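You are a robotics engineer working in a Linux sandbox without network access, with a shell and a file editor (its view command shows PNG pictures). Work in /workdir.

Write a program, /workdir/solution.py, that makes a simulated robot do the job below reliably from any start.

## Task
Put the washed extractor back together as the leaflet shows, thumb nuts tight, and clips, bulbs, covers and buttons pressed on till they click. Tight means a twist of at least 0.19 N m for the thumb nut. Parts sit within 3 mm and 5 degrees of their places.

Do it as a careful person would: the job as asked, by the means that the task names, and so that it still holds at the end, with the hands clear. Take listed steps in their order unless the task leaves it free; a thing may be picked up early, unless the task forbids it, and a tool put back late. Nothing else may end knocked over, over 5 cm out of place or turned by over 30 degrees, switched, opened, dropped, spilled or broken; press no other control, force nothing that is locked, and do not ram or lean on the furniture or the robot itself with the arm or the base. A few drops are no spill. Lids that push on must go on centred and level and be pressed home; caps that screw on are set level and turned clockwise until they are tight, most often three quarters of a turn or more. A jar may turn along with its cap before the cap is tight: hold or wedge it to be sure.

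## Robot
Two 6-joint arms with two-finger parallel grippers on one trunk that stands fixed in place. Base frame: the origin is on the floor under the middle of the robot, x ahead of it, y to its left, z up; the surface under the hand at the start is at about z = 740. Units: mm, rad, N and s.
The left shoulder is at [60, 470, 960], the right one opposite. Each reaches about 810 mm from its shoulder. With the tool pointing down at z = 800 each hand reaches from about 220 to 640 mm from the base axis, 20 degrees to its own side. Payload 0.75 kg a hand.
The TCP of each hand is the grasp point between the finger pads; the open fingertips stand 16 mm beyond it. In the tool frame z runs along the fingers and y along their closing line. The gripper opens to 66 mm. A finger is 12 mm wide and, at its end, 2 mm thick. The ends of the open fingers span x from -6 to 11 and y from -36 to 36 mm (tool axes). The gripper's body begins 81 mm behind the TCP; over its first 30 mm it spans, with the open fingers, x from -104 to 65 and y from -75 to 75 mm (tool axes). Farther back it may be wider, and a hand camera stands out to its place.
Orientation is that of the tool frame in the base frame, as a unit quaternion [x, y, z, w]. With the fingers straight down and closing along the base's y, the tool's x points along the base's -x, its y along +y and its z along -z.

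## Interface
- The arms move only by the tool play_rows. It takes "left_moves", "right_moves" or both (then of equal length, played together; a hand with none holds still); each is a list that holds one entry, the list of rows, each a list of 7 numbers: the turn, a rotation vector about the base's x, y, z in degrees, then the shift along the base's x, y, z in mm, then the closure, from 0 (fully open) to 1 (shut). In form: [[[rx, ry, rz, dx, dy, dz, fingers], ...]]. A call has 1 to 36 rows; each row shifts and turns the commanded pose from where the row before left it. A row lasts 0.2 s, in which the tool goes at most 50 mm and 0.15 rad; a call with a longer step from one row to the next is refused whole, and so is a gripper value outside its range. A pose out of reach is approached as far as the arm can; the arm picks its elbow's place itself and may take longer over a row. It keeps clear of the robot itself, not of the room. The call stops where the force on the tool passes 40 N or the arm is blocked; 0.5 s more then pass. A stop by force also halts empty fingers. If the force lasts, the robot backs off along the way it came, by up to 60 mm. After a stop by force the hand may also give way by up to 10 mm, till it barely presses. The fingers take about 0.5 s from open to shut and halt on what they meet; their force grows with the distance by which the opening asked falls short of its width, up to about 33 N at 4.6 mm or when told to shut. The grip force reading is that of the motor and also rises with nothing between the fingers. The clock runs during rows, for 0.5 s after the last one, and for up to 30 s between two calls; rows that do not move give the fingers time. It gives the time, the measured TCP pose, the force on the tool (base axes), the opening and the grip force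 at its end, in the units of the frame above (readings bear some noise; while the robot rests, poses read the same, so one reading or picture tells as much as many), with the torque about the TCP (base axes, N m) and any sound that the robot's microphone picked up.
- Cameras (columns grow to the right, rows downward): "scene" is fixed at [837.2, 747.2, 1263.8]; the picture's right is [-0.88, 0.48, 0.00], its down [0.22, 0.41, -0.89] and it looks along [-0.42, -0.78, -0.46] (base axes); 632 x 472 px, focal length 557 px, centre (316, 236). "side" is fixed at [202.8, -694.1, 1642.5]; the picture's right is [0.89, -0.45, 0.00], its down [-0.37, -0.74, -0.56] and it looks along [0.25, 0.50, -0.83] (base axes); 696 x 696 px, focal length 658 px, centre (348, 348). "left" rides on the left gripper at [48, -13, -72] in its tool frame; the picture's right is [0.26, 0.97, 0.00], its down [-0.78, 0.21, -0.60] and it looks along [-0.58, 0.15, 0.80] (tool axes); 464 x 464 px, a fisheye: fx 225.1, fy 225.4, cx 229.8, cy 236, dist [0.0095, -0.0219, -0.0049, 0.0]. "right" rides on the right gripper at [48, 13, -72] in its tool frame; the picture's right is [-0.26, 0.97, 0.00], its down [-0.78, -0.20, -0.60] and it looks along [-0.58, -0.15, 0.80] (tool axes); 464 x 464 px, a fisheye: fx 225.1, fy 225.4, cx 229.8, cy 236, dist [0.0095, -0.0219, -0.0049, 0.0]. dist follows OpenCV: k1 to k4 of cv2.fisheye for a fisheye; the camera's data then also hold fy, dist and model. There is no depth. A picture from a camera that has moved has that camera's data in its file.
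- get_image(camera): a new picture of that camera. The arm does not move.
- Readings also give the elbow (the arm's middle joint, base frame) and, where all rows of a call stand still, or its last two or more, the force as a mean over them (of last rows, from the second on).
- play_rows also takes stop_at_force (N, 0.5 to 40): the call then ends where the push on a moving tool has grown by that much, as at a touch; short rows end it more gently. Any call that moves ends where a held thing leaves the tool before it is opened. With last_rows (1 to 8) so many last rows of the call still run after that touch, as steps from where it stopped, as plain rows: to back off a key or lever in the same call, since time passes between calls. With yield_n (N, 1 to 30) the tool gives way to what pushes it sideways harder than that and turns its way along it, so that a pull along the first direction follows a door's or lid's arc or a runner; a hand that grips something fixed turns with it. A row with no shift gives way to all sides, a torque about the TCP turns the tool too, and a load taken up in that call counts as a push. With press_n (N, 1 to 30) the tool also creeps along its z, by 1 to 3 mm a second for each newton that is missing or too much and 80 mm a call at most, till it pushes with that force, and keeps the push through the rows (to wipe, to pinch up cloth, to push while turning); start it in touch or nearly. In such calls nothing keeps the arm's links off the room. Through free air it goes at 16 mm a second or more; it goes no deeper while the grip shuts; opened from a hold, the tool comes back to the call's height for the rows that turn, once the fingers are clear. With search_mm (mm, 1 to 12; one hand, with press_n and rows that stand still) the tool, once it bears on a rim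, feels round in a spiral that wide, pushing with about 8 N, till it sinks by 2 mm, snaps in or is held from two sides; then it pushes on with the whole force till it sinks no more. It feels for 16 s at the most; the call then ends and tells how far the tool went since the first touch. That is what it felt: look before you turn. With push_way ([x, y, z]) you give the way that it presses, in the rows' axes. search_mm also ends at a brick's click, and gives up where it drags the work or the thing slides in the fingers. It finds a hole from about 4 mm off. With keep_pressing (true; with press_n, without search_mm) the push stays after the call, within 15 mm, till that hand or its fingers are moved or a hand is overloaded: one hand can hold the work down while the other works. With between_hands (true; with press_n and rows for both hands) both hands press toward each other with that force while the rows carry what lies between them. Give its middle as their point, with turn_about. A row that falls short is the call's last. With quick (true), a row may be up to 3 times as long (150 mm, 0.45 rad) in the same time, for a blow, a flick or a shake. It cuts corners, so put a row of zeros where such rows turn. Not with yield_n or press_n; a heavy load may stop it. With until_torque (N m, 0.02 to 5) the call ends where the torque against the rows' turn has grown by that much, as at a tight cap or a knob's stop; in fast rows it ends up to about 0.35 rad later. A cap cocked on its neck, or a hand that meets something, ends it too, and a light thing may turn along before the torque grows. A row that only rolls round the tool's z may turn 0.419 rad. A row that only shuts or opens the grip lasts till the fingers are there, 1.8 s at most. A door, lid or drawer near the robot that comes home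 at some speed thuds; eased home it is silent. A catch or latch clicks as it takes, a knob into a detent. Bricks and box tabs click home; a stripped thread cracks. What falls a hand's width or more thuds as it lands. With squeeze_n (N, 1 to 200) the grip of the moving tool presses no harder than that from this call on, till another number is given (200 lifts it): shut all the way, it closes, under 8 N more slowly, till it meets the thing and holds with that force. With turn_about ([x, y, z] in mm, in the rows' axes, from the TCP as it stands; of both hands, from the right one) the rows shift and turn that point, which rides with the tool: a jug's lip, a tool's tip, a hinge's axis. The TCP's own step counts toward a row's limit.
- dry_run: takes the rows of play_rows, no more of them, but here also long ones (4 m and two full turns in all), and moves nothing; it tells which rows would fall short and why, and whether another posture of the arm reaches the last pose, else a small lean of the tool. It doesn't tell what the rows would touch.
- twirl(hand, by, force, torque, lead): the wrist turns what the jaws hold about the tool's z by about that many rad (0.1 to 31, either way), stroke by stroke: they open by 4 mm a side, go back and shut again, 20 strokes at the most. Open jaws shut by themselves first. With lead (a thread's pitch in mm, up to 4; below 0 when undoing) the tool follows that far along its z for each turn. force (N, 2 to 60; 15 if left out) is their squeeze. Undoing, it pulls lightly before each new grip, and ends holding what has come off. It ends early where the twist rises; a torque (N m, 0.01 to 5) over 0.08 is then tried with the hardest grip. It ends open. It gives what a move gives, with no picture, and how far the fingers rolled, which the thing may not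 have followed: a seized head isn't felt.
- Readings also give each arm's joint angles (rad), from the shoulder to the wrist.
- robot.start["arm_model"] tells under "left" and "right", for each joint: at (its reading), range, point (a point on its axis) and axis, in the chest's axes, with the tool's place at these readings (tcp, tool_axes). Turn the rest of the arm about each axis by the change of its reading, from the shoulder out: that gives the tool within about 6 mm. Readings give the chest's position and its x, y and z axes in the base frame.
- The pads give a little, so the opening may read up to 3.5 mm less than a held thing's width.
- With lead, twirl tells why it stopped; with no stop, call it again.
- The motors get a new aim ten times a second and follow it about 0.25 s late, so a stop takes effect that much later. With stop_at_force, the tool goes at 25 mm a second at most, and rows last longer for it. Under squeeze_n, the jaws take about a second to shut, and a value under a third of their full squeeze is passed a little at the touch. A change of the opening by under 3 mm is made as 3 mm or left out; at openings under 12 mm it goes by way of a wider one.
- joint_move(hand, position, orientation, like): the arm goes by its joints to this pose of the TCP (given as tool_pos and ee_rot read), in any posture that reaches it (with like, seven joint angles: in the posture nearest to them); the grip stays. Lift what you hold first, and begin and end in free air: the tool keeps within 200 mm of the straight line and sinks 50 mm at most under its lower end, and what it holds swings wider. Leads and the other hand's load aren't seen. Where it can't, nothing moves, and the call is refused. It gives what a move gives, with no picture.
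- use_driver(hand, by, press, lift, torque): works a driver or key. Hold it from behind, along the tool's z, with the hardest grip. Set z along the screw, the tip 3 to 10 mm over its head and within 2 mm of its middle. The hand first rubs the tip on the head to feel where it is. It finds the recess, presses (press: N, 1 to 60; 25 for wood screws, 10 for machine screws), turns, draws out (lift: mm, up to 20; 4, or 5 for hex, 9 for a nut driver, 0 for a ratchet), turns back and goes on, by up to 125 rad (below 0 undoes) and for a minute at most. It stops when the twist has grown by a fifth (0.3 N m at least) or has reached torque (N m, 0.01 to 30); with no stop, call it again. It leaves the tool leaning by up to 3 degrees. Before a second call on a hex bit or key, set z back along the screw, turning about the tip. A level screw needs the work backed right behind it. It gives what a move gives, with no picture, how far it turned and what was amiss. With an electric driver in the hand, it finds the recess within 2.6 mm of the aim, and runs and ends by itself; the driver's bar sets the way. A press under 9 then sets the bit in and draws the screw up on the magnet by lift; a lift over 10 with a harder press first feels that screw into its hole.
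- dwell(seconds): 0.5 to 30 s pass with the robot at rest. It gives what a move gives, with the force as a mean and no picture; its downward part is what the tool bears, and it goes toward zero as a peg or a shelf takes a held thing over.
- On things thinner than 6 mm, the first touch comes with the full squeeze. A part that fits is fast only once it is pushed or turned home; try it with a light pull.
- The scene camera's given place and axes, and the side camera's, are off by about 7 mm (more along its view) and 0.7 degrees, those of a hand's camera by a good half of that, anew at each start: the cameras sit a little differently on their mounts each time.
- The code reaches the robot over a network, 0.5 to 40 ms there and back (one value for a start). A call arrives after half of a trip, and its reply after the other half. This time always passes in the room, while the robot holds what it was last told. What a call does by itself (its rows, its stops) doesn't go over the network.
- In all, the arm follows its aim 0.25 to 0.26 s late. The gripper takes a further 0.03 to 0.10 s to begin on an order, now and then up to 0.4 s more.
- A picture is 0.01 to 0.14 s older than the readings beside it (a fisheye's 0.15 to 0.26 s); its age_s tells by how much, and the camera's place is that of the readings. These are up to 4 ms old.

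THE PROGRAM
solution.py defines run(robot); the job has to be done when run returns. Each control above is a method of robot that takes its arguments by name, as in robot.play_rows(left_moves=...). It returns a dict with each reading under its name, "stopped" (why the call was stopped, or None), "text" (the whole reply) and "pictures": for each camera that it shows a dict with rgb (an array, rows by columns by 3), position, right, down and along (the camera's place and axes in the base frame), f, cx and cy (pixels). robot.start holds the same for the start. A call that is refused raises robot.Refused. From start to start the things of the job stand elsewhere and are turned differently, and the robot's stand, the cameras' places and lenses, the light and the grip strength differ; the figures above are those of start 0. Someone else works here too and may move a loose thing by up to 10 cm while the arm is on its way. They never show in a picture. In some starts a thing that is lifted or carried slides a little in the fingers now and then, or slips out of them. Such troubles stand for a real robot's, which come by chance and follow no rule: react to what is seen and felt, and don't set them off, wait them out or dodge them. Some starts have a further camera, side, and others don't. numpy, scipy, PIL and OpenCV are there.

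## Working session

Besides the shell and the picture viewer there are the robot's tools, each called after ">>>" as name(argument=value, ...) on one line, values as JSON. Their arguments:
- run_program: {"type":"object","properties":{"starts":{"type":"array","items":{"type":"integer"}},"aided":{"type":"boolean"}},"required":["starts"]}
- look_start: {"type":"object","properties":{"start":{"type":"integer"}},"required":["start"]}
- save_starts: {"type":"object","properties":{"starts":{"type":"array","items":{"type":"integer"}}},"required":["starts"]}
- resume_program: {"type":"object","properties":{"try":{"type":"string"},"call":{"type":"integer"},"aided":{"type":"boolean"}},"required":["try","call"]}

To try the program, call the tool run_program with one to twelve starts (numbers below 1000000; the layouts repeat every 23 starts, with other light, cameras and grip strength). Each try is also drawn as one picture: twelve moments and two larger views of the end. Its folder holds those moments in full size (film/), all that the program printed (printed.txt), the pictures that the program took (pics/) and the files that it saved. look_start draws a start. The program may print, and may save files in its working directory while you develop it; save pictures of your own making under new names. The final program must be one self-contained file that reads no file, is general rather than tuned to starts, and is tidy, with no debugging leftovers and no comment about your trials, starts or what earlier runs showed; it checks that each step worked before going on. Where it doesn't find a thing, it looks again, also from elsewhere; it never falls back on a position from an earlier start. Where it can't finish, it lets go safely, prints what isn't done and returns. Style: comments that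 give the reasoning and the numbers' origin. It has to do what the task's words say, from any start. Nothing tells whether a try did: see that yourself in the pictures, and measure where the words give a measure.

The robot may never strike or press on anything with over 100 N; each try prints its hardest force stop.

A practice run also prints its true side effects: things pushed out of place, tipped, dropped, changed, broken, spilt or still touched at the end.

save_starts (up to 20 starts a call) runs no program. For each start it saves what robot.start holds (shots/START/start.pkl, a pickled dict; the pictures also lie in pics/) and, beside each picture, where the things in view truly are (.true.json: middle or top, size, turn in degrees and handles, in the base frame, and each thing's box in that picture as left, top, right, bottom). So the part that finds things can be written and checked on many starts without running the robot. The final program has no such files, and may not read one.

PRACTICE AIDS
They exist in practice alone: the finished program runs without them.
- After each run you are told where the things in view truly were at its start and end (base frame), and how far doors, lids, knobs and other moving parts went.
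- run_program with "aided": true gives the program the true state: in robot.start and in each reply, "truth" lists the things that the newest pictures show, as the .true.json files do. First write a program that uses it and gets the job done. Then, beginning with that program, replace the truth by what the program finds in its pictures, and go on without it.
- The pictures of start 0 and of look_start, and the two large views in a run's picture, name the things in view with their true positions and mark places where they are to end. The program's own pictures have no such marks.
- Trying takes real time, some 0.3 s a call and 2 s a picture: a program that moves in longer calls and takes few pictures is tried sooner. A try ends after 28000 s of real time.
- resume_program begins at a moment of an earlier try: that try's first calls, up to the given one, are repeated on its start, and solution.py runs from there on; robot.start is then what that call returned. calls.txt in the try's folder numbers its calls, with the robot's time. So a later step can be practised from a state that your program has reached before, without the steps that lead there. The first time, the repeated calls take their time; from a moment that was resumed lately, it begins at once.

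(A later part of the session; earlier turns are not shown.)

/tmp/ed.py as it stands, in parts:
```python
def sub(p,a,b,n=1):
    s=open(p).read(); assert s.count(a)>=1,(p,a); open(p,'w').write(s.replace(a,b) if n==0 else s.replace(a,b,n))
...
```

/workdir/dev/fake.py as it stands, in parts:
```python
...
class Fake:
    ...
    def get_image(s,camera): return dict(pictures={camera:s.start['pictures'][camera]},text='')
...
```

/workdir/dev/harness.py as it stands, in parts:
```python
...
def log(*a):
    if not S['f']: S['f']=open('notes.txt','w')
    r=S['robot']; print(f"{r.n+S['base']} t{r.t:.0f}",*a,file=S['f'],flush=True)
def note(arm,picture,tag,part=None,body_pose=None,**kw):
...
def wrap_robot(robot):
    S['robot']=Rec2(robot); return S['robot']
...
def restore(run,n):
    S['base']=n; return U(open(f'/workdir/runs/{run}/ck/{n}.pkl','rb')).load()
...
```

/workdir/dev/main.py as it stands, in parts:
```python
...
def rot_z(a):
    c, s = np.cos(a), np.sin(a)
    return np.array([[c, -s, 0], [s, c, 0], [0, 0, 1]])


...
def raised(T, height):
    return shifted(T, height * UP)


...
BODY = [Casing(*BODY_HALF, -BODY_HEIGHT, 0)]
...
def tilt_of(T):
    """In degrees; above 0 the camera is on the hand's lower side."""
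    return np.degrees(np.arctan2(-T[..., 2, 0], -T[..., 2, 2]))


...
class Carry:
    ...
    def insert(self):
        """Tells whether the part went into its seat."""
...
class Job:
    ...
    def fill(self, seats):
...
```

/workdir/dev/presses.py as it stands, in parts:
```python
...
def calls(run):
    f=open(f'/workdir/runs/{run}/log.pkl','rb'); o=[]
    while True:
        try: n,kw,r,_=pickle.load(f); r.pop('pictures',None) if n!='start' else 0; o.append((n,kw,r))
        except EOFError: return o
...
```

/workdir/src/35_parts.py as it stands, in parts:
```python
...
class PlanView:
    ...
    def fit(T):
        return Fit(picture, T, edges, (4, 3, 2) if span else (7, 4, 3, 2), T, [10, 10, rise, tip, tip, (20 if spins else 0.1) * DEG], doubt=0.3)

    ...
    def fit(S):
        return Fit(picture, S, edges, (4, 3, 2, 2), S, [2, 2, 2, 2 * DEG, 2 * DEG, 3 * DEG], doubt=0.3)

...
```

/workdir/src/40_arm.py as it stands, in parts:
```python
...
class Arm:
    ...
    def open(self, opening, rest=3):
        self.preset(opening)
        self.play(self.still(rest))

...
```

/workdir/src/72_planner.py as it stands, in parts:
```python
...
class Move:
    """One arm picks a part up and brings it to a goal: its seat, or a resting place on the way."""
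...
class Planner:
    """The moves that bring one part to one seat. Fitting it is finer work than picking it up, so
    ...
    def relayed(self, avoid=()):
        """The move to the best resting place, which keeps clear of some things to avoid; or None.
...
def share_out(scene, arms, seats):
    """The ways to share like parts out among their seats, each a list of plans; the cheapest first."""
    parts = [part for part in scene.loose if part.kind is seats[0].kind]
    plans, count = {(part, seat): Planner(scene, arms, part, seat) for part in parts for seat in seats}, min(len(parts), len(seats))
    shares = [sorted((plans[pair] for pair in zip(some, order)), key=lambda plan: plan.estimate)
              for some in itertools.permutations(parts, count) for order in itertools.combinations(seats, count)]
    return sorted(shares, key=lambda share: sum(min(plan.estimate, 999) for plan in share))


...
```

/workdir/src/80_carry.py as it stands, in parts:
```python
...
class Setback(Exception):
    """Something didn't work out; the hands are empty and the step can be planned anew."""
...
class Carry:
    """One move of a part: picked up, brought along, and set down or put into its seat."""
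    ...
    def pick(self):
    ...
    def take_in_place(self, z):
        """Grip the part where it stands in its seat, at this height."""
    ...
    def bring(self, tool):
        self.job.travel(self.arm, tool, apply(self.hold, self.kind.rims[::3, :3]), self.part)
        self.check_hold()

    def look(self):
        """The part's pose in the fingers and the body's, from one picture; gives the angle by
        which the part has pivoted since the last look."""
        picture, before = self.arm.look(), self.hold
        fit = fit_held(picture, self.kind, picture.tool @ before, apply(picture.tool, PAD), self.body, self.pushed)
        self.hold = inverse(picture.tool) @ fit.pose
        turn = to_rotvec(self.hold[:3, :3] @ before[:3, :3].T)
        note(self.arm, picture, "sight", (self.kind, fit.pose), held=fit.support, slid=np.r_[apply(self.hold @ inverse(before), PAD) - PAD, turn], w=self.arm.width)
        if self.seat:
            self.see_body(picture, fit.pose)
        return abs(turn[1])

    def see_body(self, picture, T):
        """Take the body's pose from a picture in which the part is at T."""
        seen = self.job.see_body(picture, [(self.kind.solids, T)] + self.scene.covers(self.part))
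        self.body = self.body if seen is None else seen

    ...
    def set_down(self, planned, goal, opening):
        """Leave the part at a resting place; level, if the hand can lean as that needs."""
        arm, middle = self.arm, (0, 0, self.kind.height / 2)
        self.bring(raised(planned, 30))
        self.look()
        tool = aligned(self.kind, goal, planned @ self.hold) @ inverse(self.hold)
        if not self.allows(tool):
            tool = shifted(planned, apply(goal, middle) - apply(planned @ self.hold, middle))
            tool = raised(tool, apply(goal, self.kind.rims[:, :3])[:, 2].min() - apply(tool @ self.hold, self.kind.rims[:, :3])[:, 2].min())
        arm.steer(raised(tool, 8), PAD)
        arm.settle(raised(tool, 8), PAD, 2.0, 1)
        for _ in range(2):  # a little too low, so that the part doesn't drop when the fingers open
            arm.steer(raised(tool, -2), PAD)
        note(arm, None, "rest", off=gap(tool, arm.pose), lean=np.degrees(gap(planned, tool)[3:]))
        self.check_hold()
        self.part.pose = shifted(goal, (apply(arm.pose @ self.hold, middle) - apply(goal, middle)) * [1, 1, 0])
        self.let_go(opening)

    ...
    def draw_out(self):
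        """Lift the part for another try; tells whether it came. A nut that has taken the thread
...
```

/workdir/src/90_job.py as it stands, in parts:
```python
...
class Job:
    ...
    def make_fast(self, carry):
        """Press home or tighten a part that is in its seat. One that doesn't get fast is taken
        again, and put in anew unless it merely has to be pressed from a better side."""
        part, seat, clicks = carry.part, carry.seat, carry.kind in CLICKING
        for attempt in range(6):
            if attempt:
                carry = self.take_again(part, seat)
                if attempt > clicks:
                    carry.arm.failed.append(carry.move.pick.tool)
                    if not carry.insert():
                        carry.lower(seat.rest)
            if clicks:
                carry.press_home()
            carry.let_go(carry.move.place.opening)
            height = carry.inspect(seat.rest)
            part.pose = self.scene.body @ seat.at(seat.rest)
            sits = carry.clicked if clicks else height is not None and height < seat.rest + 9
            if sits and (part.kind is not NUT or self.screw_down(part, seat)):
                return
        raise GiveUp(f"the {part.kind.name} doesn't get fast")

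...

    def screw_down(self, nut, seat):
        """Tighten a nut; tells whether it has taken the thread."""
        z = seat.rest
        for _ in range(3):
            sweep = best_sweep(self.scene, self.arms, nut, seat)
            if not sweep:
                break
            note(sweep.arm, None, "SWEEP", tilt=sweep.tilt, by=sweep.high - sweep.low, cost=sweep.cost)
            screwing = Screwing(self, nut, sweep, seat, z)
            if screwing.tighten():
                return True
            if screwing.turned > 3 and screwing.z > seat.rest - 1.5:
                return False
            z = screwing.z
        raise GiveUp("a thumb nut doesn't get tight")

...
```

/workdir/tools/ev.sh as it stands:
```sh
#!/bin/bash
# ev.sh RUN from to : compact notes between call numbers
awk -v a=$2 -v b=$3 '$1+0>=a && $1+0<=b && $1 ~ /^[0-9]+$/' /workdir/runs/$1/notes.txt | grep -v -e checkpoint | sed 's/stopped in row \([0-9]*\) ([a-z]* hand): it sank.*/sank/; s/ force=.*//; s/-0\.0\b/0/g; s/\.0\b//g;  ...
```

```bash
cd /workdir && cat > /tmp/cov4.py <<'EOF'
import sys; sys.path.insert(0,'/workdir/dev')
from presses import *
L=calls(sys.argv[1]); last=None
for i,(n,kw,r) in enumerate(L):
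    if i<int(sys.argv[2]): continue
    if 'heard' in r.get('text',''): print(i,[l for l in r['text'].split('\n') if 'heard' in l])
    t=r.get('truth')
    if t:
        c=[(k,[round(v) for v in x['centre']],x.get('tilt')) for k,x in enumerate(t) if sys.argv[3] in x['name']]
        key=[tuple(np.round(np.array(x[1])/12)) for x in c]
        if c and key!=last: print(i,len(t),c); last=key
EOF
python3 /tmp/cov4.py 023_start123 1300 cover | awk 'NR<25 || $1>3100' | cut -c1-200 | head -80
```

```text
1300 16 [(13, [424, 114, 757], 0)]
1736 16 [(13, [423, 114, 780], 1)]
1737 16 [(13, [295, -194, 850], 1)]
1740 16 [(13, [295, -194, 844], 0)]
1790 16 [(13, [294, -193, 845], 2)]
1801 16 [(13, [295, -192, 844], 0)]
1805 16 [(13, [423, 107, 797], 9)]
1808 16 [(13, [424, 109, 762], 8)]
1809 16 [(13, [424, 116, 767], 8)]
1810 16 [(13, [424, 116, 760], 8)]
1812 16 [(13, [426, 122, 757], 0)]
2101 16 [(13, [426, 123, 781], 0)]
2102 16 [(13, [308, 39, 793], 0)]
2105 16 [(13, [308, 40, 767], 0)]
2106 16 [(13, [308, 40, 758], 0)]
2406 16 [(13, [307, 39, 781], 0)]
2407 16 [(13, [295, -191, 849], 0)]
2410 16 [(13, [295, -191, 844], 0)]
2418 16 [(13, [294, -191, 845], 0)]
2424 16 [(13, [295, -191, 845], 0)]
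2428 16 [(13, [294, -192, 844], 1)]
2443 16 [(13, [295, -196, 844], 2)]
2446 16 [(13, [295, -200, 846], 2)]
2449 16 [(13, [298, -197, 845], 1)]
3103 16 [(13, [299, -184, 845], 1)]
3112 16 [(13, [297, -186, 846], 4)]
3113 16 [(13, [297, -186, 847], 4)]
3115 16 [(13, [298, -182, 844], 3)]
3129 16 [(13, [303, 43, 799], 3)]
3130 16 [(13, [303, 43, 798], 3)]
3132 16 [(13, [295, 31, 765], 3)]
3135 16 [(13, [303, 32, 761], 4)]
3147 16 [(13, [301, 34, 779], 1)]
3148 16 [(13, [290, -189, 851], 1)]
3151 16 [(13, [291, -189, 844], 0)]
3176 16 [(13, [295, -191, 844], 1)]
3215 16 [(13, [301, 32, 794], 15)]
3218 16 [(13, [301, 33, 782], 12)]
3219 16 [(13, [302, 33, 760], 7)]
3559 16 [(13, [303, 36, 781], 0)]
3560 16 [(13, [584, -146, 847], 1)]
3561 16 [(13, [583, -147, 845], 2)]
3563 16 [(13, [584, -140, 831], 1)]
3564 16 [(13, [582, -141, 828], 1)]
3567 16 [(13, [581, -142, 820], 2)]
3575 16 [(13, [583, -140, 811], 1)]
3577 ['heard: snap']
3942 ['heard: snap']
3988 ['heard: snap']
4034 ['heard: snap']
4052 16 [(13, [590, -137, 810], 0)]
4055 16 [(13, [596, -134, 810], 0)]
```

```bash
cd /workdir && cat > /tmp/cov5.py <<'EOF'
import sys; sys.path.insert(0,'/workdir/dev')
from presses import *
for f in sorted(glob.glob('/workdir/runs/0*/notes.txt'), key=lambda f:int(f.split('start')[1].split('/')[0])%23):
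    run=f.split('/')[3]
    if int(run[:3]) not in (16,17,24): continue
    L=calls(run)
    T=[r['truth'] for n,kw,r in L if r.get('truth')]
    good=[t for t in T if sum('bulb' in x['name'] for x in t)==2 and sum('clip' in x['name'] for x in t)==2 and 'extractor' in t[0]['name']]
    t=good[-1]; body=t[0]
    out=[]
    for c in t:
        if any(w in c['name'] for w in ('clip','bulb','cover','charcoal','grease f')):
            d=rot_z(-np.radians(body['yaw']))@(np.array(c['centre'])-body['centre']); out.append(f"{c['name'].split()[-1][:4] if 'filter' not in c['name'].split()[-1] else c['name'][:4]}{d[0]:+.0f}")
    print(int(run.split('start')[1])%23,run,' '.join(out))
EOF
python3 /tmp/cov5.py 2>&1 | cut -c1-200
```

```text
0 024_start138 char-122 grea-119 char+119 grea+119 clip-119 bulb-148 cove-148 clip+121 bulb+148
0 016_start46 char-121 grea-119 char+119 grea+119 clip-121 bulb-148 cove-148 clip+119 bulb+191
1 024_start139 char-119 grea-119 char+119 grea+120 clip-120 bulb-148 cove-148 clip+120 bulb+148
1 017_start70 char-122 grea-120 char+119 grea+120 clip-120 bulb-149 cove-149 clip+120 bulb+147
2 024_start140 char-119 grea-119 char+119 grea+121 clip-120 bulb-148 cove-148 clip+120 bulb+148
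2 017_start71 char-119 grea-120 char+120 grea+121 clip-119 bulb-149 cove-149 clip+120 bulb+147
3 017_start72 char-119 grea-118 char+122 grea+121 clip-120 bulb-147 cove-147 clip+120 bulb+149
4 017_start73 char-120 grea-119 char+120 grea+118 clip-120 bulb+148 cove-148 clip+120 bulb-148
5 017_start74 char-120 grea-121 char+118 grea+118 clip+120 bulb-149 cove-149 clip-120 bulb+147
6 016_start52 char-119 grea-119 char+119 grea+118 clip-120 bulb-335 cove-147 clip+120 bulb+149
7 017_start76 char-119 grea-121 char+120 grea+120 clip-121 bulb-149 cove-149 clip+119 bulb+147
8 024_start146 char-120 grea-122 char+119 grea+118 clip+120 bulb+147 cove-9 clip-120 bulb-149
8 016_start54 char-120 grea-119 char+119 grea+120 clip+120 bulb+148 cove-148 clip-120 bulb-148
9 016_start55 char-122 grea-119 char+118 grea+118 clip-119 bulb-148 cove-148 clip+121 bulb+148
9 024_start147 char-122 grea-121 char+119 grea+119 clip-120 bulb-148 cove-148 clip+119 bulb+148
10 024_start148 char-121 grea-118 char+119 grea+119 clip-119 bulb-148 cove-148 clip+121 bulb+149
10 016_start56 char-121 grea-120 char+120 grea+120 clip-120 bulb-148 cove-148 clip+120 bulb+148
11 017_start80 char-121 grea-122 char+120 grea+119 clip-120 bulb-149 cove-149 clip+119 bulb+148
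12 016_start58 char-118 grea-118 char+119 grea+119 clip-120 bulb-148 cove-148 clip+120 bulb+147
12 024_start150 char-120 grea-118 char+120 grea+119 clip-119 bulb-148 cove-148 clip+120 bulb+149
13 016_start59 char-118 grea-118 char+120 grea+210 clip-120 bulb-147 cove-147 clip+120 bulb+149
14 016_start60 char-118 grea-118 char+120 grea+119 clip+119 bulb-148 cove-148 clip-120 bulb+148
15 017_start84 char-120 grea-119 char+119 grea+118 clip-120 bulb-149 cove-149 clip+120 bulb+147
16 024_start154 char-121 grea-118 char+120 grea+118 clip-120 bulb-149 cove-149 clip+120 bulb+147
16 017_start85 char-120 grea-119 char+119 grea+118 clip-120 bulb-148 cove-148 clip+120 bulb+147
17 024_start155 char-120 grea-119 char+119 grea+118 clip-119 bulb-148 cove-148 clip+121 bulb+148
17 016_start63 char-122 grea-120 char+120 grea+118 clip-120 bulb-148 cove-148 clip+119 bulb+148
18 017_start87 char-121 grea-121 char+118 grea+120 clip-120 bulb-149 cove-149 clip+120 bulb+148
19 016_start65 char-121 grea-119 char+119 grea+118 clip-120 bulb+148 cove-148 clip+120 bulb-148
19 024_start157 char+119 grea-119 char-120 grea+118 clip-120 bulb+149 cove-148 clip+121 bulb-147
20 016_start66 char-118 grea-119 char+121 grea+121 clip-120 bulb-147 cove-147 clip+120 bulb+149
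20 024_start158 char-120 grea-119 char+119 grea+118 clip-120 bulb-149 cove-149 clip+120 bulb+148
21 017_start90 char-121 grea-121 char+119 grea+119 clip-120 bulb-148 cove-148 clip+119 bulb+148
22 017_start91 char-121 grea+119 char+119 grea-119 clip-120 bulb-147 cove-147 clip+120 bulb+149
22 016_start68 char-290 grea-209 char-120 grea-120 clip-120 bulb-149 cove-149 clip+120 bulb+147
22 024_start160 char-120 grea-119 char+120 grea+119 clip-119 bulb-148 cove-148 clip+120 bulb+149
```

```bash
cd /workdir && python3 -c "
from PIL import Image
for r in ('026_start146','017_start91'):
    im=Image.open(f'runs/{r}/film.png'); print(im.size)
"
```

```text
(1280, 1000)
(1280, 1000)
```

View /workdir/runs/026_start146/film.png

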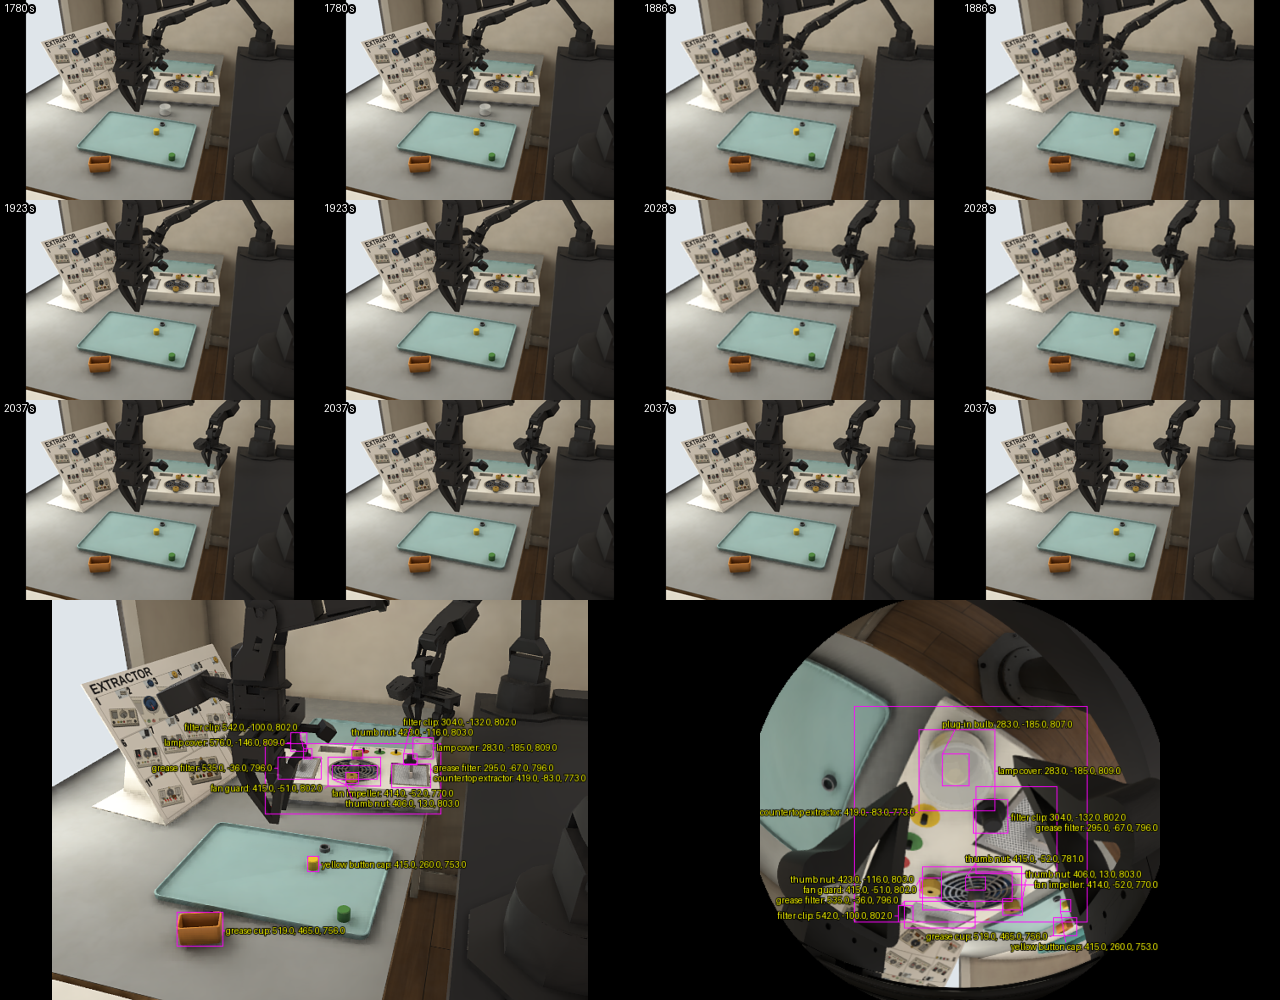

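```bash
cd /workdir && grep -n "class Sighting" -A22 src/*.py | cut -c1-200; cat tools/ed.py; cat tools/fakeall.sh; sed -n 1,200p dev/fake.py
```

```text
src/35_parts.py:109:class Sighting:
src/35_parts.py-110-    def __init__(self, kind, T, merit):
src/35_parts.py-111-        self.kind, self.pose, self.merit = kind, T, merit
src/35_parts.py-112-
src/35_parts.py-113-    @property
src/35_parts.py-114-    def middle(self):
src/35_parts.py-115-        return apply(self.pose, (0, 0, self.kind.height / 2))
src/35_parts.py-116-
src/35_parts.py-117-
src/35_parts.py-118-def is_lying(T):
src/35_parts.py-119-    return bool(abs(T[2, 2]) < 0.5)
src/35_parts.py-120-
src/35_parts.py-121-
src/35_parts.py-122-def lying(kind, middle, yaw, floor):
src/35_parts.py-123-    """A round part on its side, its top toward yaw; its x points down."""
src/35_parts.py-124-    R = rot_z(yaw) @ rot_y(np.pi / 2)
src/35_parts.py-125-    return pose(R, np.array([*middle[:2], floor + kind.radius]) - R[:, 2] * kind.height / 2)
src/35_parts.py-126-
src/35_parts.py-127-
src/35_parts.py-128-def floor_under(picture, middle, radius):
src/35_parts.py-129-    """The trays are teal; the table is grey."""
src/35_parts.py-130-    ring = circle(middle[0], middle[1], TABLE, radius + 4)[:, :3]
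src/35_parts.py-131-    colour = picture.sample(picture.raw, picture.pixels(ring[picture.sees(ring)])) / picture.cast
def sub(p,a,b,n=1):
    s=open(p).read(); assert s.count(a)>=1,(p,a); open(p,'w').write(s.replace(a,b) if n==0 else s.replace(a,b,n))
def between(p,a,b,new):
    s=open(p).read(); i=s.index(a); j=s.index(b,i) if b else len(s); open(p,'w').write(s[:i]+new+s[j:])
cd /workdir; (python3 dev/fake.py 0 1 2 3 4 5 6 7 8 9 10 11 > /tmp/fa.txt 2>&1 &  python3 dev/fake.py 12 13 14 15 16 17 18 19 20 21 22 > /tmp/fb.txt 2>&1; wait); cat /tmp/fa.txt /tmp/fb.txt | paste - - - | sed -E 's/[ \t]+/ /g; s/short 0//g; s/END \[\] sim [0-9]+//'
"""kinematic smoke test of the whole job: python3 dev/fake.py LAYOUT..."""
import sys; sys.path.insert(0,'/workdir/dev')
from harness import *
import harness, types
from plan import scene_of
class Fake:
    Refused=RuntimeError
    def __init__(s,n):
        s.start=pickle.load(open(f'/workdir/shots/{n}/start.pkl','rb')); s.cmd={}; s.w={'left':66,'right':66}; s.t=0; s.grip=20; s.short=0
    def reply(s,text=''):
        r=dict(text=text,stopped=None,time_s=s.t)
        for k,T in s.cmd.items(): r.update({k+'_ee_rot':Rotation.from_matrix(T[:3,:3]).as_quat(),k+'_tool_pos':T[:3,3].copy(),k+'_width':s.w[k],k+'_wrist_force':[0,0,0],k+'_wrist_torque':[0,0,.4],k+'_grip_force':0})
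        return r
    def dwell(s,seconds): s.t+=seconds; return s.reply()
    def get_image(s,camera): return dict(pictures={camera:s.start['pictures'][camera]},text='')
    def play_rows(s,**kw):
        k='left' if 'left_moves' in kw else 'right'; rows=kw[k+'_moves'][0]; assert 1<=len(rows)<=36
        for r in rows:
            assert norm(r[:3])*DEG<=.15 and norm(r[3:6])<=50 and 0<=r[6]<=1,r
            T=s.cmd[k]; s.cmd[k]=pose(from_rotvec(np.array(r[:3])*DEG)@T[:3,:3],T[:3,3]+r[3:6]); s.w[k]=s.grip if r[6]==1 else 66*(1-r[6])
            s.short+=s.kin[k].reach_left(s.cmd[k])<-6
        s.t+=.2*len(rows)+.5; return s.reply()
def fitted(T): return types.SimpleNamespace(pose=T,support=1.,count=200)
Arm.develop=lambda s,p,*a:p
main.fit_resting=lambda p,k,T,*a,**kw:Sighting(k,T,1.)
main.fit_held=lambda p,k,T,*a:fitted(T)
main.guard_spin=lambda *a:0.
main.fit_body=lambda p,T,*a:fitted(T)
main.Fit=lambda p,T,*a,**kw:fitted(T)
real=harness.note; main.note=lambda arm,picture,*a,**kw:real(arm,None,*a,**kw)
close=Carry.close_on
def close_on(s,*a): F.grip=s.move.pick.width; close(s,*a)
Carry.close_on=close_on
def press(s,force): s.sounds+='heard: snap'
Arm.press=press
Arm.look=lambda s:(s.read(s.robot.dwell(seconds=.6)),types.SimpleNamespace(tool=s.pose,pose=s.pose@s.mount))[1]
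for n in sys.argv[1:]:
    os.makedirs(f'/tmp/fake{n}',exist_ok=True); os.chdir(f'/tmp/fake{n}'); S['f']=None; t=time.time()
    F=Fake(n); arms,sc=scene_of(n); robot=wrap_robot(F); job=Job(robot); F.kin={a.name:a.kin for a in arms}
    for a,b in zip(job.arms,arms):
        a.kin,a.parking=b.kin,b.parking; F.cmd[a.name]=a.parking; a.dead_band=lambda:np.zeros(6); a.command=a.kin.forward
    for a in job.arms: a.read(F.reply())
    job.scene=sc; job.home=sc.body[:3,3]; harness.save=lambda *a:None; print(n,end=' '); full(robot,job); print(f'   sim {F.t:.0f} cpu {time.time()-t:.0f} short {F.short}',flush=True)
    L=open('notes.txt').read().split('\n'); import re; o=[]; n=0
    for l in L:
        if ' SLIDE' in l: o.append('SLIDE'+re.sub(r'\.\d','',l.split('shift=')[1]))
        m=re.search(r'(\w) MOVE (.*) at=.*tilts=\[(\S+) (\S+)\] cost=(\S+) to=(\S+)',l)
        if m:
            n+=1
            if float(m[4])>33 and not 'bulb' in m[2] or float(m[5])>190 and m[6]=='seat': o.append(f"{m[2][:5]}:{m[1]}{float(m[3]):.0f}/{float(m[4]):.0f}{'' if m[6]=='seat' else '>'}c{float(m[5]):.0f}")
        m=re.search(r'SWEEP +tilt=(\S+) by=(\S+)',l)
        if m and float(m[1])>30: o.append(f'sweep{m[1]}/{float(m[2]):.0f}')
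    print('  ',n,'moves',' '.join(o),flush=True)
```

```bash
cd /workdir && bash tools/ev.sh 024_start148 1436 1470 | cut -c1-200; echo; bash tools/ev.sh 024_start150 1500 1530 | cut -c1-200; echo; bash tools/ev.sh 024_start157 1195 1235 | grep -v "body sup" | cut -c1-200
```

```text
1436 - body sup=0.97 n=134 off=[-0.2 0 -1.4 0.2 0.1 -0.1]
1436 l inspect bulb at=[0.5 0.2 -1.8] want=1.00 sup=0.84 n=81 true=[345,94,807] y-20 t0
1436 r MOVE bulb at=[352.5 -316.4 748.2] tilts=[-42 48] cost=267.45 to=[580 -390 744]
1440 r find bulb merit=0.74 moved=[-0.3 -2.1 -4.9 0.6 0 0]
1443 r find bulb merit=0.77 moved=[-0.6 0.4 -0.3 0.6 0 0]
1448 > stopped in row 1 (right hand): the force on the tool passed its limit at 40 N (the readings are from after the stop)
1448 r grip off=[2.6 0.1 -2.7 0 1.8 0.2] missed=4.16 width=23.40 want=16.20
1450 - SETBACK why=no good grip on the bulb
1450 r MOVE bulb at=[348 -313.3 749.1] tilts=[45 -45] cost=234.35 to=[420 -460 744]
1454 r find bulb merit=0.92 moved=[0.4 5.3 -4.4 17 -0.1 0]
1454 - SETBACK why=the bulb has moved
1454 r MOVE bulb at=[349.8 -306.7 748.7] tilts=[0 0] cost=402.36 to=[370.6 -419.1 752.1]
1457 r find bulb merit=0.82 moved=[0.2 -1.5 2.5 -0.5 0 0]
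1460 r find bulb merit=0.84 moved=[-0.9 0.7 -0.3 0.2 -0.1 0]
1465 r grip off=[-1.7 -1.8 -0.4 -0.6 -0.5 0.5] missed=0.48 width=28.90 want=28.80
1469 r sight bulb held=0.33 slid=[-3.5 -0.5 5.5 0.2 0 -0.3] w=28.80

1501 r MOVE bulb at=[365.7 -289.2 752.1] tilts=[45 -45] cost=221.08 to=[380 -390 744]
1504 r find bulb merit=0.76 moved=[1.3 -7.6 -7.9 -34.7 0 0]
1504 - SETBACK why=the bulb has moved
1504 r MOVE bulb at=[357.4 -296.4 750.8] tilts=[-38 52] cost=249.82 to=[380 -290 744]
1507 r find bulb merit=0.81 moved=[0.4 -1.4 0.9 -5.3 0 0]
1510 r find bulb merit=0.80 moved=[0.9 0.5 0 0.3 0.1 0]
1513 > stopped in row 2 (right hand): the force on the tool passed its limit at 43 N (the readings are from after the stop)
1513 r grip off=[3.3 -4.7 -10.3 -0.2 -0.9 0.2] missed=11.68 width=30.40 want=16.20
1515 - SETBACK why=no good grip on the bulb
1515 r MOVE bulb at=[358.6 -296.8 749.5] tilts=[-38 52] cost=332.14 to=[380 -290 744]
1518 r find bulb merit=0.80 moved=[0.2 -0.6 0 0.2 0 0]
1521 r find bulb merit=0.81 moved=[0.4 0.7 -0.3 -0.1 0 0]
1526 r grip off=[0.3 -5.6 -1.8 -0.7 0.4 0] missed=1.95 width=14.60 want=16.20
1530 r sight bulb held=0.49 slid=[4.7 -0.4 -1.3 -0.1 -0.1 0.5] w=14.40

1195 r sight lamp cover held=0.79 slid=[-0.5 -0.1 0.6 -0.8 -0.2 0] w=41.10
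1198 r sight lamp cover held=0.80 slid=[-0.2 -0.2 -1.5 0.6 -1.6 0] w=41.10
1201 r offered at=[-0.4 -0.3 9.7] bias=[0 0 0]
1202 lower[-0.9 0.7 4.4][-0.2 1.1 0.4]
1204 > the right: [-1.6, -1.2, -0.6]
1205 r searched at=[0.6 0.8 -0.5]
1206 > heard: snap
1206 r pressed by=20 at=[0.7 1.6 -1.8] F=[6.4 -7.9 25.2] w=40.80
1207 r relaxed at=[0.8 1.3 -2] F=[8.9 -2.3 2.1]
1208 > heard: pop
1211 r inspect lamp cover at=[-3 -1.1 -4.5] want=1.00 sup=0.33 n=86 true=[319,10,817] y-26 t24
1211 l AGAIN tilt=-0.08
1215 l inspect lamp cover at=[-0.7 2.4 -3] want=1.00 sup=0.49 n=122 true=[320,6,814] y-23 t12
1218 l grip off=[0.7 0.9 1.1 0.7 0.1 0.2] missed=1.15 width=40.50 want=43
1219 l pressed by=20 at=[-0.6 0.8 0.3] F=[1.5 -0.7 24.8] w=40.50
1220 l pressed by=27 at=[-0.6 0.8 0.4] F=[-1.6 3.6 29.7] w=40.50
1222 > the left: [0.7, -2.6, -3.8]
1224 > heard: snap
1224 l pressed by=33 at=[4.4 2.7 -5.3] F=[-4.1 1.5 36] w=40.50
1225 l relaxed at=[4.5 2.6 -5.6] F=[0.5 -5.9 2.3]
1229 l inspect lamp cover at=[0.6 0.4 -1.7] want=1.00 sup=0.72 n=138 true=[320,-2,810] y-19 t0
1229 l MOVE grease cup at=[387.8 134.7 743.5] tilts=[0 0] cost=160.56 to=[330 90 744]
1232 l find grease cup merit=1.00 moved=[-0.6 -0.8 0.4 0 0 0.3]
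1235 l find grease cup merit=0.87 moved=[0.7 0.4 1 0 -0.1 -0.2]
```

```bash
cd /workdir && for f in runs/01[67]_*/notes.txt runs/02[0234]_*/notes.txt; do awk -v r=$(basename $(dirname $f)) '/ MOVE |SLIDE|SWEEP/{m=$0} /heard:.*(pop|crack)/{print r, $1, $0 " <- " substr(m,1,60)}' $f | cut -c1-160; done
```

```text
023_start114 1448 1448 t2198    > heard: pop <- 1405 t2132 l MOVE lamp cover at=[423.8 99.8 743.6] tilts=[15
023_start114 1466 1466 t2246    > heard: pop <- 1405 t2132 l MOVE lamp cover at=[423.8 99.8 743.6] tilts=[15
024_start157 1208 1208 t1846    > heard: pop <- 1183 t1798 r MOVE lamp cover at=[439.8 -420.2 744.0] tilts=[
```

```bash
cd /workdir && python3 - <<'EOF'
import sys; sys.path.insert(0,'tools')
from ed import *
sub('src/35_parts.py',"""        self.kind, self.pose, self.merit = kind, T, merit
""","""        self.kind, self.pose, self.merit = kind, T, merit
        self.misfit = None  # a seat in which it wouldn't click
""")
sub('src/72_planner.py',"""    return sorted(shares, key=lambda share: sum(min(plan.estimate, 999) for plan in share))""",
"""    return sorted(shares, key=lambda share: (any(plan.seat is plan.part.misfit for plan in share), sum(min(plan.estimate, 999) for plan in share)))""")
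sub('src/80_carry.py','''    def look(self):
        """The part's pose in the fingers and the body's, from one picture; gives the angle by
        which the part has pivoted since the last look."""''','''    def look(self, at_body=True):
        """The part's pose in the fingers and the body's, from one picture; gives the angle by
        which the part has pivoted since the last look."""''')
sub('src/80_carry.py',"""        if self.seat:
            self.see_body(picture, fit.pose)""","""        if at_body:
            self.see_body(picture, fit.pose)""")
sub('src/80_carry.py',"""        self.bring(raised(planned, 30))
        self.look()
""","""        self.bring(raised(planned, 30))
        self.look(at_body=False)
""")
sub('src/90_job.py',"""        for attempt in range(6):
            if attempt:
""","""        for attempt in range(6):
            if attempt == 3 and clicks:
                self.take_out(part, seat)
            if attempt:
""")
sub('src/90_job.py',"""    def screw_down(self, nut, seat):""",'''    def take_out(self, part, seat):
        """Parts that look alike needn't fit alike. If the twin seat is still empty, put the part
        on the table, to be tried there."""
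        twins = [twin for seats in self.to_do if seat in seats for twin in seats if twin is not seat]
        aside = twins and Planner(self.scene, self.arms, part, twins[0]).relayed([(BODY, self.scene.body)])
        if aside:
            note(aside.arm, None, "OUT", to=aside.goal[:3, 3], tilts=np.array([tilt_of(aside.pick.tool), tilt_of(aside.place.tool)]))
            carry = Carry(self, part, Move(aside.arm, aside.pick, aside.pick, part.pose, seat))
            carry.take_in_place(seat.rest)
            carry.draw_out()
            carry.set_down(aside.place.tool, aside.goal, aside.place.opening)
            part.misfit = seat
            raise Setback(f"the {part.kind.name} doesn't click in this seat")

    def screw_down(self, nut, seat):''')
EOF
bash tools/build.sh; grep -n "Setback" src/*.py | cut -c1-170
```

```text
src/80_carry.py:5:class Setback(Exception):
src/80_carry.py:42:            raise Setback(f"the {self.kind.name} has moved")
src/80_carry.py:85:            raise Setback(f"no good grip on the {self.kind.name}")
src/90_job.py:114:        raise Setback(f"the {part.kind.name} {how}")
src/90_job.py:179:            raise Setback(f"the {part.kind.name} doesn't go in")
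src/90_job.py:233:            raise Setback(f"the {part.kind.name} doesn't click in this seat")
src/90_job.py:285:            except Setback as reason:
src/90_job.py:294:            except Setback as reason:
```

```bash
cd /workdir && grep -h "MOVE.*to=\[.* 79[0-9]" runs/0{16,17,23,24}_*/notes.txt | sed -E 's/.*MOVE (.*) at=.*/\1/' | sort | uniq -c; echo; grep -h "MOVE.*to=\[.* 79[0-9]" /tmp/fake*/notes.txt | sed -E 's/.*MOVE (.*) at=.*/\1/' | sort | uniq -c; echo;  grep -h "MOVE lamp.*to=\[" /tmp/fake*/notes.txt runs/0{16,17,23,24}_*/notes.txt | cut -c1-150; sed -n 133,262p src/35_parts.py
```

```text
      7 grease cup
      1 grease filter
      2 green button
      6 impeller
      3 red button
      9 thumb nut
      2 yellow button

      4 grease cup
      1 green button
      1 impeller
      1 red button
      5 thumb nut
      1 yellow button

417 t669 r MOVE lamp cover at=[331.7 -198.5 739.6] tilts=[-0.3 0.0] cost=90.86 to=[400.0 -380.0 744.0]
750 t1165 r MOVE lamp cover at=[400.0 -380.0 744.0] tilts=[0.0 0.0] cost=90.17 to=[550.0 -330.0 744.0]
583 t962 l MOVE lamp cover at=[279.8 57.6 739.9] tilts=[-0.2 0.0] cost=90.73 to=[470.0 240.0 744.0]
387 t632 r MOVE lamp cover at=[352.0 -63.4 739.6] tilts=[-0.1 0.0] cost=92.63 to=[370.0 -280.0 744.0]
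280 t513 l MOVE lamp cover at=[412.3 105.9 743.3] tilts=[-0.1 0.0] cost=136.95 to=[430.0 170.0 744.0]
309 t553 r MOVE lamp cover at=[367.0 -239.4 739.5] tilts=[-0.2 0.0] cost=90.87 to=[500.0 -440.0 744.0]
574 t987 l MOVE lamp cover at=[430.0 170.0 744.0] tilts=[0.0 0.0] cost=90.46 to=[500.0 270.0 744.0]
0 t0 r MOVE lamp cover at=[306.8 -82.8 739.8] tilts=[-0.1 0.0] cost=116.64 to=[440.0 -420.0 744.0]
489 t882 r MOVE lamp cover at=[280.0 -299.1 739.6] tilts=[-0.0 0.0] cost=90.71 to=[330.0 -420.0 744.0]
370 t593 l MOVE lamp cover at=[359.7 92.5 739.4] tilts=[0.2 0.0] cost=90.88 to=[400.0 270.0 744.0]
295 t527 l MOVE lamp cover at=[423.8 100.3 743.7] tilts=[0.1 0.0] cost=149.91 to=[450.0 110.0 744.0]
310 t549 r MOVE lamp cover at=[377.1 -243.5 739.6] tilts=[-0.2 0.0] cost=91.02 to=[450.0 -460.0 744.0]
540 t991 l MOVE lamp cover at=[429.2 115.1 739.5] tilts=[-0.2 0.0] cost=103.89 to=[310.0 50.0 740.0]
323 t578 l MOVE lamp cover at=[375.4 -72.8 739.6] tilts=[15.0 15.0] cost=184.06 to=[490.0 240.0 744.0]
338 t602 r MOVE lamp cover at=[360.7 -155.9 739.6] tilts=[-0.0 0.0] cost=90.65 to=[420.0 -460.0 744.0]
1194 t1750 r MOVE lamp cover at=[315.5 -275.5 739.7] tilts=[-0.1 0.0] cost=90.93 to=[460.0 -440.0 744.0]
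1237 t1719 l MOVE lamp cover at=[374.8 -73.2 739.6] tilts=[15.0 15.0] cost=186.50 to=[430.0 110.0 744.0]
1291 t1808 r MOVE lamp cover at=[359.6 -156.3 739.8] tilts=[0.0 0.0] cost=90.73 to=[510.0 -440.0 744.0]
702 t1034 r MOVE lamp cover at=[365.2 -239.5 739.5] tilts=[-0.2 0.0] cost=90.88 to=[510.0 -440.0 744.0]
962 t1443 l MOVE lamp cover at=[304.2 -84.0 740.0] tilts=[8.0 8.0] cost=141.97 to=[330.0 160.0 744.0]
984 t1477 r MOVE lamp cover at=[278.4 -298.7 739.7] tilts=[0.0 0.0] cost=90.49 to=[350.0 -400.0 744.0]
869 t1295 r MOVE lamp cover at=[376.7 -244.4 739.7] tilts=[-0.2 0.0] cost=90.88 to=[580.0 -450.0 744.0]
1366 t1869 l MOVE lamp cover at=[278.3 57.6 739.8] tilts=[-0.2 0.0] cost=90.55 to=[410.0 260.0 744.0]
848 t1227 r MOVE lamp cover at=[351.0 -61.7 739.5] tilts=[-0.2 0.0] cost=92.03 to=[370.0 -280.0 744.0]
652 t979 l MOVE lamp cover at=[424.8 100.3 743.8] tilts=[0.1 0.0] cost=152.81 to=[430.0 120.0 744.0]
703 t1055 r MOVE lamp cover at=[376.3 -243.0 739.9] tilts=[-0.1 0.0] cost=90.87 to=[570.0 -450.0 744.0]
721 t1087 r MOVE lamp cover at=[376.7 -244.0 739.6] tilts=[-0.2 0.0] cost=90.89 to=[490.0 -450.0 744.0]
2092 t3294 l MOVE lamp cover at=[427.9 116.4 738.9] tilts=[-0.1 0.0] cost=105.00 to=[310.0 40.0 740.0]
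120 t182 r MOVE lamp cover at=[376.4 -73.3 739.5] tilts=[0.1 0.0] cost=148.38 to=[520.0 -390.0 744.0]
743 t1108 r MOVE lamp cover at=[360.9 -156.4 739.8] tilts=[0.0 0.0] cost=90.61 to=[510.0 -460.0 744.0]
852 t1246 r MOVE lamp cover at=[331.2 -199.4 739.7] tilts=[-0.3 0.0] cost=90.93 to=[400.0 -380.0 744.0]
1466 t2078 r MOVE lamp cover at=[399.8 -379.8 744.0] tilts=[0.0 0.0] cost=90.92 to=[560.0 -380.0 744.0]
854 t1196 l MOVE lamp cover at=[358.7 92.1 739.5] tilts=[0.1 0.0] cost=90.83 to=[420.0 250.0 744.0]
914 t1282 l MOVE lamp cover at=[332.8 118.5 739.8] tilts=[0.1 0.0] cost=90.81 to=[420.0 250.0 744.0]
112 t168 r MOVE lamp cover at=[375.1 -73.0 739.7] tilts=[0.2 0.0] cost=146.25 to=[520.0 -390.0 744.0]
718 t1073 r MOVE lamp cover at=[360.1 -156.7 739.7] tilts=[0.0 0.0] cost=90.65 to=[470.0 -460.0 744.0]
838 t1209 r MOVE lamp cover at=[330.2 -200.2 739.7] tilts=[-0.2 0.0] cost=90.86 to=[450.0 -370.0 744.0]
781 t1113 r MOVE lamp cover at=[352.5 -62.6 739.9] tilts=[-0.1 0.0] cost=92.63 to=[370.0 -280.0 744.0]
680 t1026 l MOVE lamp cover at=[411.1 104.3 743.4] tilts=[-0.2 0.0] cost=137.22 to=[430.0 170.0 744.0]
718 t1080 r MOVE lamp cover at=[365.5 -238.5 739.7] tilts=[-0.1 0.0] cost=90.98 to=[500.0 -440.0 744.0]
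1165 t1726 l MOVE lamp cover at=[431.5 169.9 744.0] tilts=[0.0 0.0] cost=90.89 to=[500.0 270.0 744.0]
94 t115 r MOVE lamp cover at=[305.6 -83.9 739.8] tilts=[-0.2 0.0] cost=116.65 to=[440.0 -420.0 744.0]
896 t1415 r MOVE lamp cover at=[278.6 -299.3 739.4] tilts=[0.0 0.0] cost=90.67 to=[380.0 -410.0 744.0]
767 t1086 l MOVE lamp cover at=[358.5 92.0 739.6] tilts=[0.1 0.0] cost=90.87 to=[420.0 250.0 744.0]
694 t1051 r MOVE lamp cover at=[377.9 -243.5 739.6] tilts=[-0.2 0.0] cost=90.96 to=[430.0 -460.0 744.0]
    return TABLE + TRAY_FLOOR * (len(colour) > 0 and np.mean(colour[:, 1] > 1.11 * colour[:, 0]) > 0.4)


class PlanView:
    """A picture laid on a level plane a little over the table, in logs of its colours."""
    STEP = 2.5

    def __init__(self, picture, height, around, span, things):
        self.grid = level_grid(around[:2] - span, around[:2] + span, TABLE + height, self.STEP)
        uv = picture.pixels(self.grid)
        self.logs = np.log(picture.sample(picture.raw, uv) / picture.cast + 15)
        self.free = picture.sample(picture.free, uv).astype(np.float32)
        for solids, T in things:
            back = inverse(T)
            self.free.flat[hidden(solids, apply(back, self.grid.reshape(-1, 3)), apply(back, picture.pose[:3, 3]))] = 0

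    def blobs(self, kind, mix):
        """Places and turns at which a band just inside the part's footprint is lighter in a mix
        of the colours than a band just outside."""
        skip = 2 if kind.radius > 40 else 1
        tone, free = (self.logs @ np.array(mix, np.float32))[::skip, ::skip], self.free[::skip, ::skip].copy()
        best, turn = np.zeros_like(tone), np.zeros_like(tone)
        for yaw, bands in footprints(kind, skip * self.STEP):
            means = []
            for band in bands:
                total, share = (cv2.filter2D(a, -1, band, borderType=cv2.BORDER_CONSTANT) for a in (tone * free, free))
                means.append(np.where(share > 0.5, total / np.maximum(share, 0.5), np.nan))
            score = np.nan_to_num(means[0] - means[1]) / kind.contrast
            best, turn = np.maximum(best, score), np.where(score > best, yaw, turn)
        peaks = np.argwhere((best > 0.45) & (best == cv2.dilate(best, np.ones((9, 9)))))
        return [(self.grid[skip * i, skip * j], turn[i, j]) for i, j in sorted(peaks, key=lambda ij: -best[tuple(ij)])[:6]]


@functools.cache
def footprints(kind, step):
    half, out = step * np.ceil((kind.radius + 9) / step), []
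    window = level_grid((-half, -half), (half + 1, half + 1), 0, step)
    for yaw in np.arange(0, kind.period + 1e-3, 10 * DEG)[:18]:
        off = np.min([s.beside(window.reshape(-1, 3) @ rot_z(yaw)) for s in kind.solids], 0).reshape(window.shape[:2])
        out.append((yaw, [(band / band.sum()).astype(np.float32) for band in ((off < -1) & (off > -7), (off > 3) & (off < 9))]))
    return out


def spread_out(span, step, first, second):
    """Shifts on a round grid in the plane of two directions."""
    a, b = np.mgrid[-span:span + 0.01:step, -span:span + 0.01:step].reshape(2, -1, 1)
    return (a * first + b * second)[np.hypot(a, b)[:, 0] <= span]


def way_up(T):
    """The normal of the plane on which a part rests."""
    return UP if is_lying(T) else T[:3, 2]


def fit_resting(picture, kind, guess, things, span=0.0, turns=(0,), leeway=1.0):
    """Fit a part that rests on a level surface, whose height is known to a millimetre or two, or
    leans on something. It may lie so many mm from the guess, turned by about one of these degrees.
    Where the part is expected, its colour gets some leeway."""
    spins, middle = kind.period > 0 or is_lying(guess), apply(guess, (0, 0, kind.height / 2))
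    edges = kind.edges(picture, things, kind is not GUARD and not (kind in PALE and middle[2] > TABLE + 30))
    rise, tip = (2.0, 3 * DEG) if way_up(guess)[2] < np.cos(2.5 * DEG) else (1.2, 0.3 * DEG)

    def fit(T):
        return Fit(picture, T, edges, (4, 3, 2) if span else (7, 4, 3, 2), T, [10, 10, rise, tip, tip, (20 if spins else 0.1) * DEG], doubt=0.3)

    guesses = [turned(guess, from_rotvec(a * DEG * way_up(guess)), middle) for a in (turns if spins else (0,))]
    best = kind.locate(picture, edges, guesses, spread_out(span, 1.5, *np.eye(3)[:2]), fit) if span else fit(guess)
    in_view = picture.sees(apply(best.pose, kind.rims[:, :3]), things).mean()
    return Sighting(kind, best.pose, kind.clearness(picture, edges, best) * min(1, leeway * kind.likeness(picture, best.pose, things)) * min(1, 1.3 * in_view))


def guard_spin(picture, T, things):
    """By how much the guard is turned about its axis against T; the pads let it spin on its round
    knob. From near by, its spokes help the ears to tell."""
    def edges(S):
        return GUARD.edges(picture, things, False)(S) + [(SPOKES[picture.unhidden(apply(S, SPOKES[:, :3]), [(GUARD.solids[1:2], S), *things])], None)]

    def fit(S):
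        return Fit(picture, S, edges, (4, 3, 2, 2), S, [2, 2, 2, 2 * DEG, 2 * DEG, 3 * DEG], doubt=0.3)

    spins = [T @ pose(rot_z(a * DEG)) for a in range(-30, 31, 2)]
    return gap(T, GUARD.locate(picture, edges, spins, spread_out(3, 1, *T[:3, :2].T), fit, lambda S: 0.1 * abs(gap(T, S)[5])).pose)[5]


def fit_held(picture, kind, guess, pad, body, pushed):
    """Fit a part between the pads. It can slide there and pivot about their closing line, but
    hardly move otherwise; it is taken to have stayed as it was unless the picture says it hasn't.
    A small part pivots only when it is pushed, and its outline tells only a wide angle."""
    things = [(BODY, body)]
    if kind is CHARCOAL:  # a dark well's rim and ledge look just like its outline
        picture = picture.without([apply(body, rectangle(*well, z, half, 57.15)[:, :3]) for well in WELLS for z, half in ((0, 42), (-7, 36))])
    edges, axes, wide = kind.edges(picture, things, kind not in PALE), picture.tool[:3, :3], kind.radius > 25

    def fit(T, slide=3.0, pivot=4.0 if wide else 1.0):
        return Fit(picture, T, edges, (4, 3, 2, 2), T, [slide, 0.7, slide, 0.7 * DEG, pivot * DEG, 1.2 * DEG], axes, doubt=0.3)

    def odds(T):
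        return 5 * norm(gap(guess, T)[3:]) / kind.radius

    if kind is GUARD:
        guess = guess @ pose(rot_z(guard_spin(picture, guess, things)))
    still = fit(guess, 1.0, 2.5 if wide else 1.0)
    if still.support > 0.88:
        return still
    angles = range(-48, 49, 4) if wide else [a for a in range(-48, 49, 6) if a == 0 or pushed and abs(a) > 15]
    pivots = [turned(guess, from_rotvec(axes[:, 1] * a * DEG), pad) for a in angles]
    moved = kind.locate(picture, edges, pivots, spread_out(10.5, 1.5, axes[:, 0], axes[:, 2]), fit, odds)
    return moved if moved.support > still.support + 0.07 + odds(moved.pose) else still


def detect(picture, kinds, around, span, things):
    """The parts of these kinds that the picture shows within a span of a place, each with a merit."""
    out, plans = [], {}
    for kind in kinds:
        height = 5 if kind.solids[0].high < 10 else 18 if kind.solids[0].high >= 28 else 10
        if height not in plans:
            plans[height] = PlanView(picture, height, around, span, things)
        mixes = [kind.tone] + [LIGHT] * (kind is GUARD)  # on the grey table it differs in lightness alone
        for middle, yaw in (blob for mix in mixes for blob in plans[height].blobs(kind, mix)):
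            floor = floor_under(picture, middle, kind.radius)
            upright = pose(rot_z(yaw), [*middle[:2], floor])
            if kind is BULB:  # the blob is its glass alone
                guesses = [(lying(kind, middle, 0, floor), 6, range(0, 360, 20)), (upright, 9, (0,))]
            else:  # the cup is so tall and the guard so open that their blobs tell little
                guesses = [(upright, *{CUP: (12, range(0, 180, 12)), GUARD: (6, range(0, 180, 9))}.get(kind, (0, (0,))))]
            out += [fit_resting(picture, kind, T, things, off, turns) for T, off, turns in guesses if kind.likeness(picture, T, things) > 0.05]
    for sighting in out:  # on its side, seen from its end, a bulb looks much as if it stood
        sighting.merit *= 0.65 if sighting.kind is BULB and not is_lying(sighting.pose) else 1
    return [s for s in out if s.merit > 0.25]
```

```bash
cd /workdir && cat > dev/exp_cover.py <<'EOF'
import sys; sys.path.insert(0,'/workdir/dev')
from harness import *
def run(robot):
    robot=wrap_robot(robot); job=restore('024_start146',1163); sc=job.scene
    for p in sc.loose+sc.fitted: p.misfit=None
    job.fill(job.to_do[8]); robot.get_image(camera='scene'); log([(t['centre'],t.get('yaw')) for t in robot.truth if 'cover' in t['name']])
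EOF
cp dev/exp_cover.py solution.py
```

```text
(no output)
```

>>> resume_program(try="024_start146", call=1163, aided=true)

```text
start 146: the program ran to its end; ended at 2115 s after 187 calls; force stops 0; side effects: extractor lens l is still touched; picture: runs/027_start146/film.png
truly, at the start (base frame, mm): countertop extractor middle [455.0, -64.0, 773.0], turned 6.0 degrees; fan impeller middle [440.0, 350.0, 758.0], turned -14.0 degrees; fan guard middle [387.0, -422.0, 754.0], turned -90.0 degrees; charcoal filter middle [570.0, 350.0, 755.0], turned -90.0 degrees; grease filter middle [570.0, 235.0, 755.0], turned -90.0 degrees; charcoal filter middle [570.0, -310.0, 755.0], turned -90.0 degrees; grease filter middle [570.0, -425.0, 755.0], turned -90.0 degrees; grease cup middle [519.0, 465.0, 756.0], turned -159.0 degrees; thumb nut middle [480.0, 232.0, 751.0], turned -16.0 degrees; thumb nut middle [470.0, -335.0, 751.0], turned -90.0 degrees; thumb nut middle [314.0, -340.0, 751.0], turned -90.0 degrees; filter clip middle [344.0, 123.0, 749.0], turned -162.0 degrees; plug-in bulb middle [307.0, 471.0, 748.0], turned -142.0 degrees; lamp cover middle [424.0, 114.0, 757.0], turned -79.0 degrees; filter clip middle [580.0, -530.0, 749.0], turned -73.0 degrees; plug-in bulb middle [262.0, -244.0, 748.0], turned 89.0 degrees
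truly, at the end (base frame, mm): countertop extractor middle [419.0, -83.0, 773.0], turned 8.0 degrees; fan impeller middle [414.0, -52.0, 770.0], turned -4.0 degrees; fan guard middle [415.0, -51.0, 802.0], turned 7.0 degrees; charcoal filter middle [297.0, -66.0, 771.0], turned 8.0 degrees; grease filter middle [295.0, -67.0, 796.0], turned -173.0 degrees; grease filter middle [535.0, -36.0, 796.0], turned 8.0 degrees; grease cup middle [519.0, 465.0, 756.0], turned -159.0 degrees; thumb nut middle [406.0, 13.0, 803.0], turned -64.0 degrees; thumb nut middle [415.0, -51.0, 781.0], turned -77.0 degrees; thumb nut middle [423.0, -116.0, 803.0], turned -34.0 degrees; filter clip middle [542.0, -100.0, 802.0], turned 176.0 degrees; plug-in bulb middle [577.0, -145.0, 807.0], turned 6.0 degrees; lamp cover middle [284.0, -185.0, 810.0], turned -33.0 degrees; filter clip middle [305.0, -132.0, 802.0], turned -19.0 degrees; plug-in bulb middle [283.0, -185.0, 807.0], turned 95.0 degrees; lamp cover middle [577.0, -145.0, 810.0], turned -105.0 degrees
```

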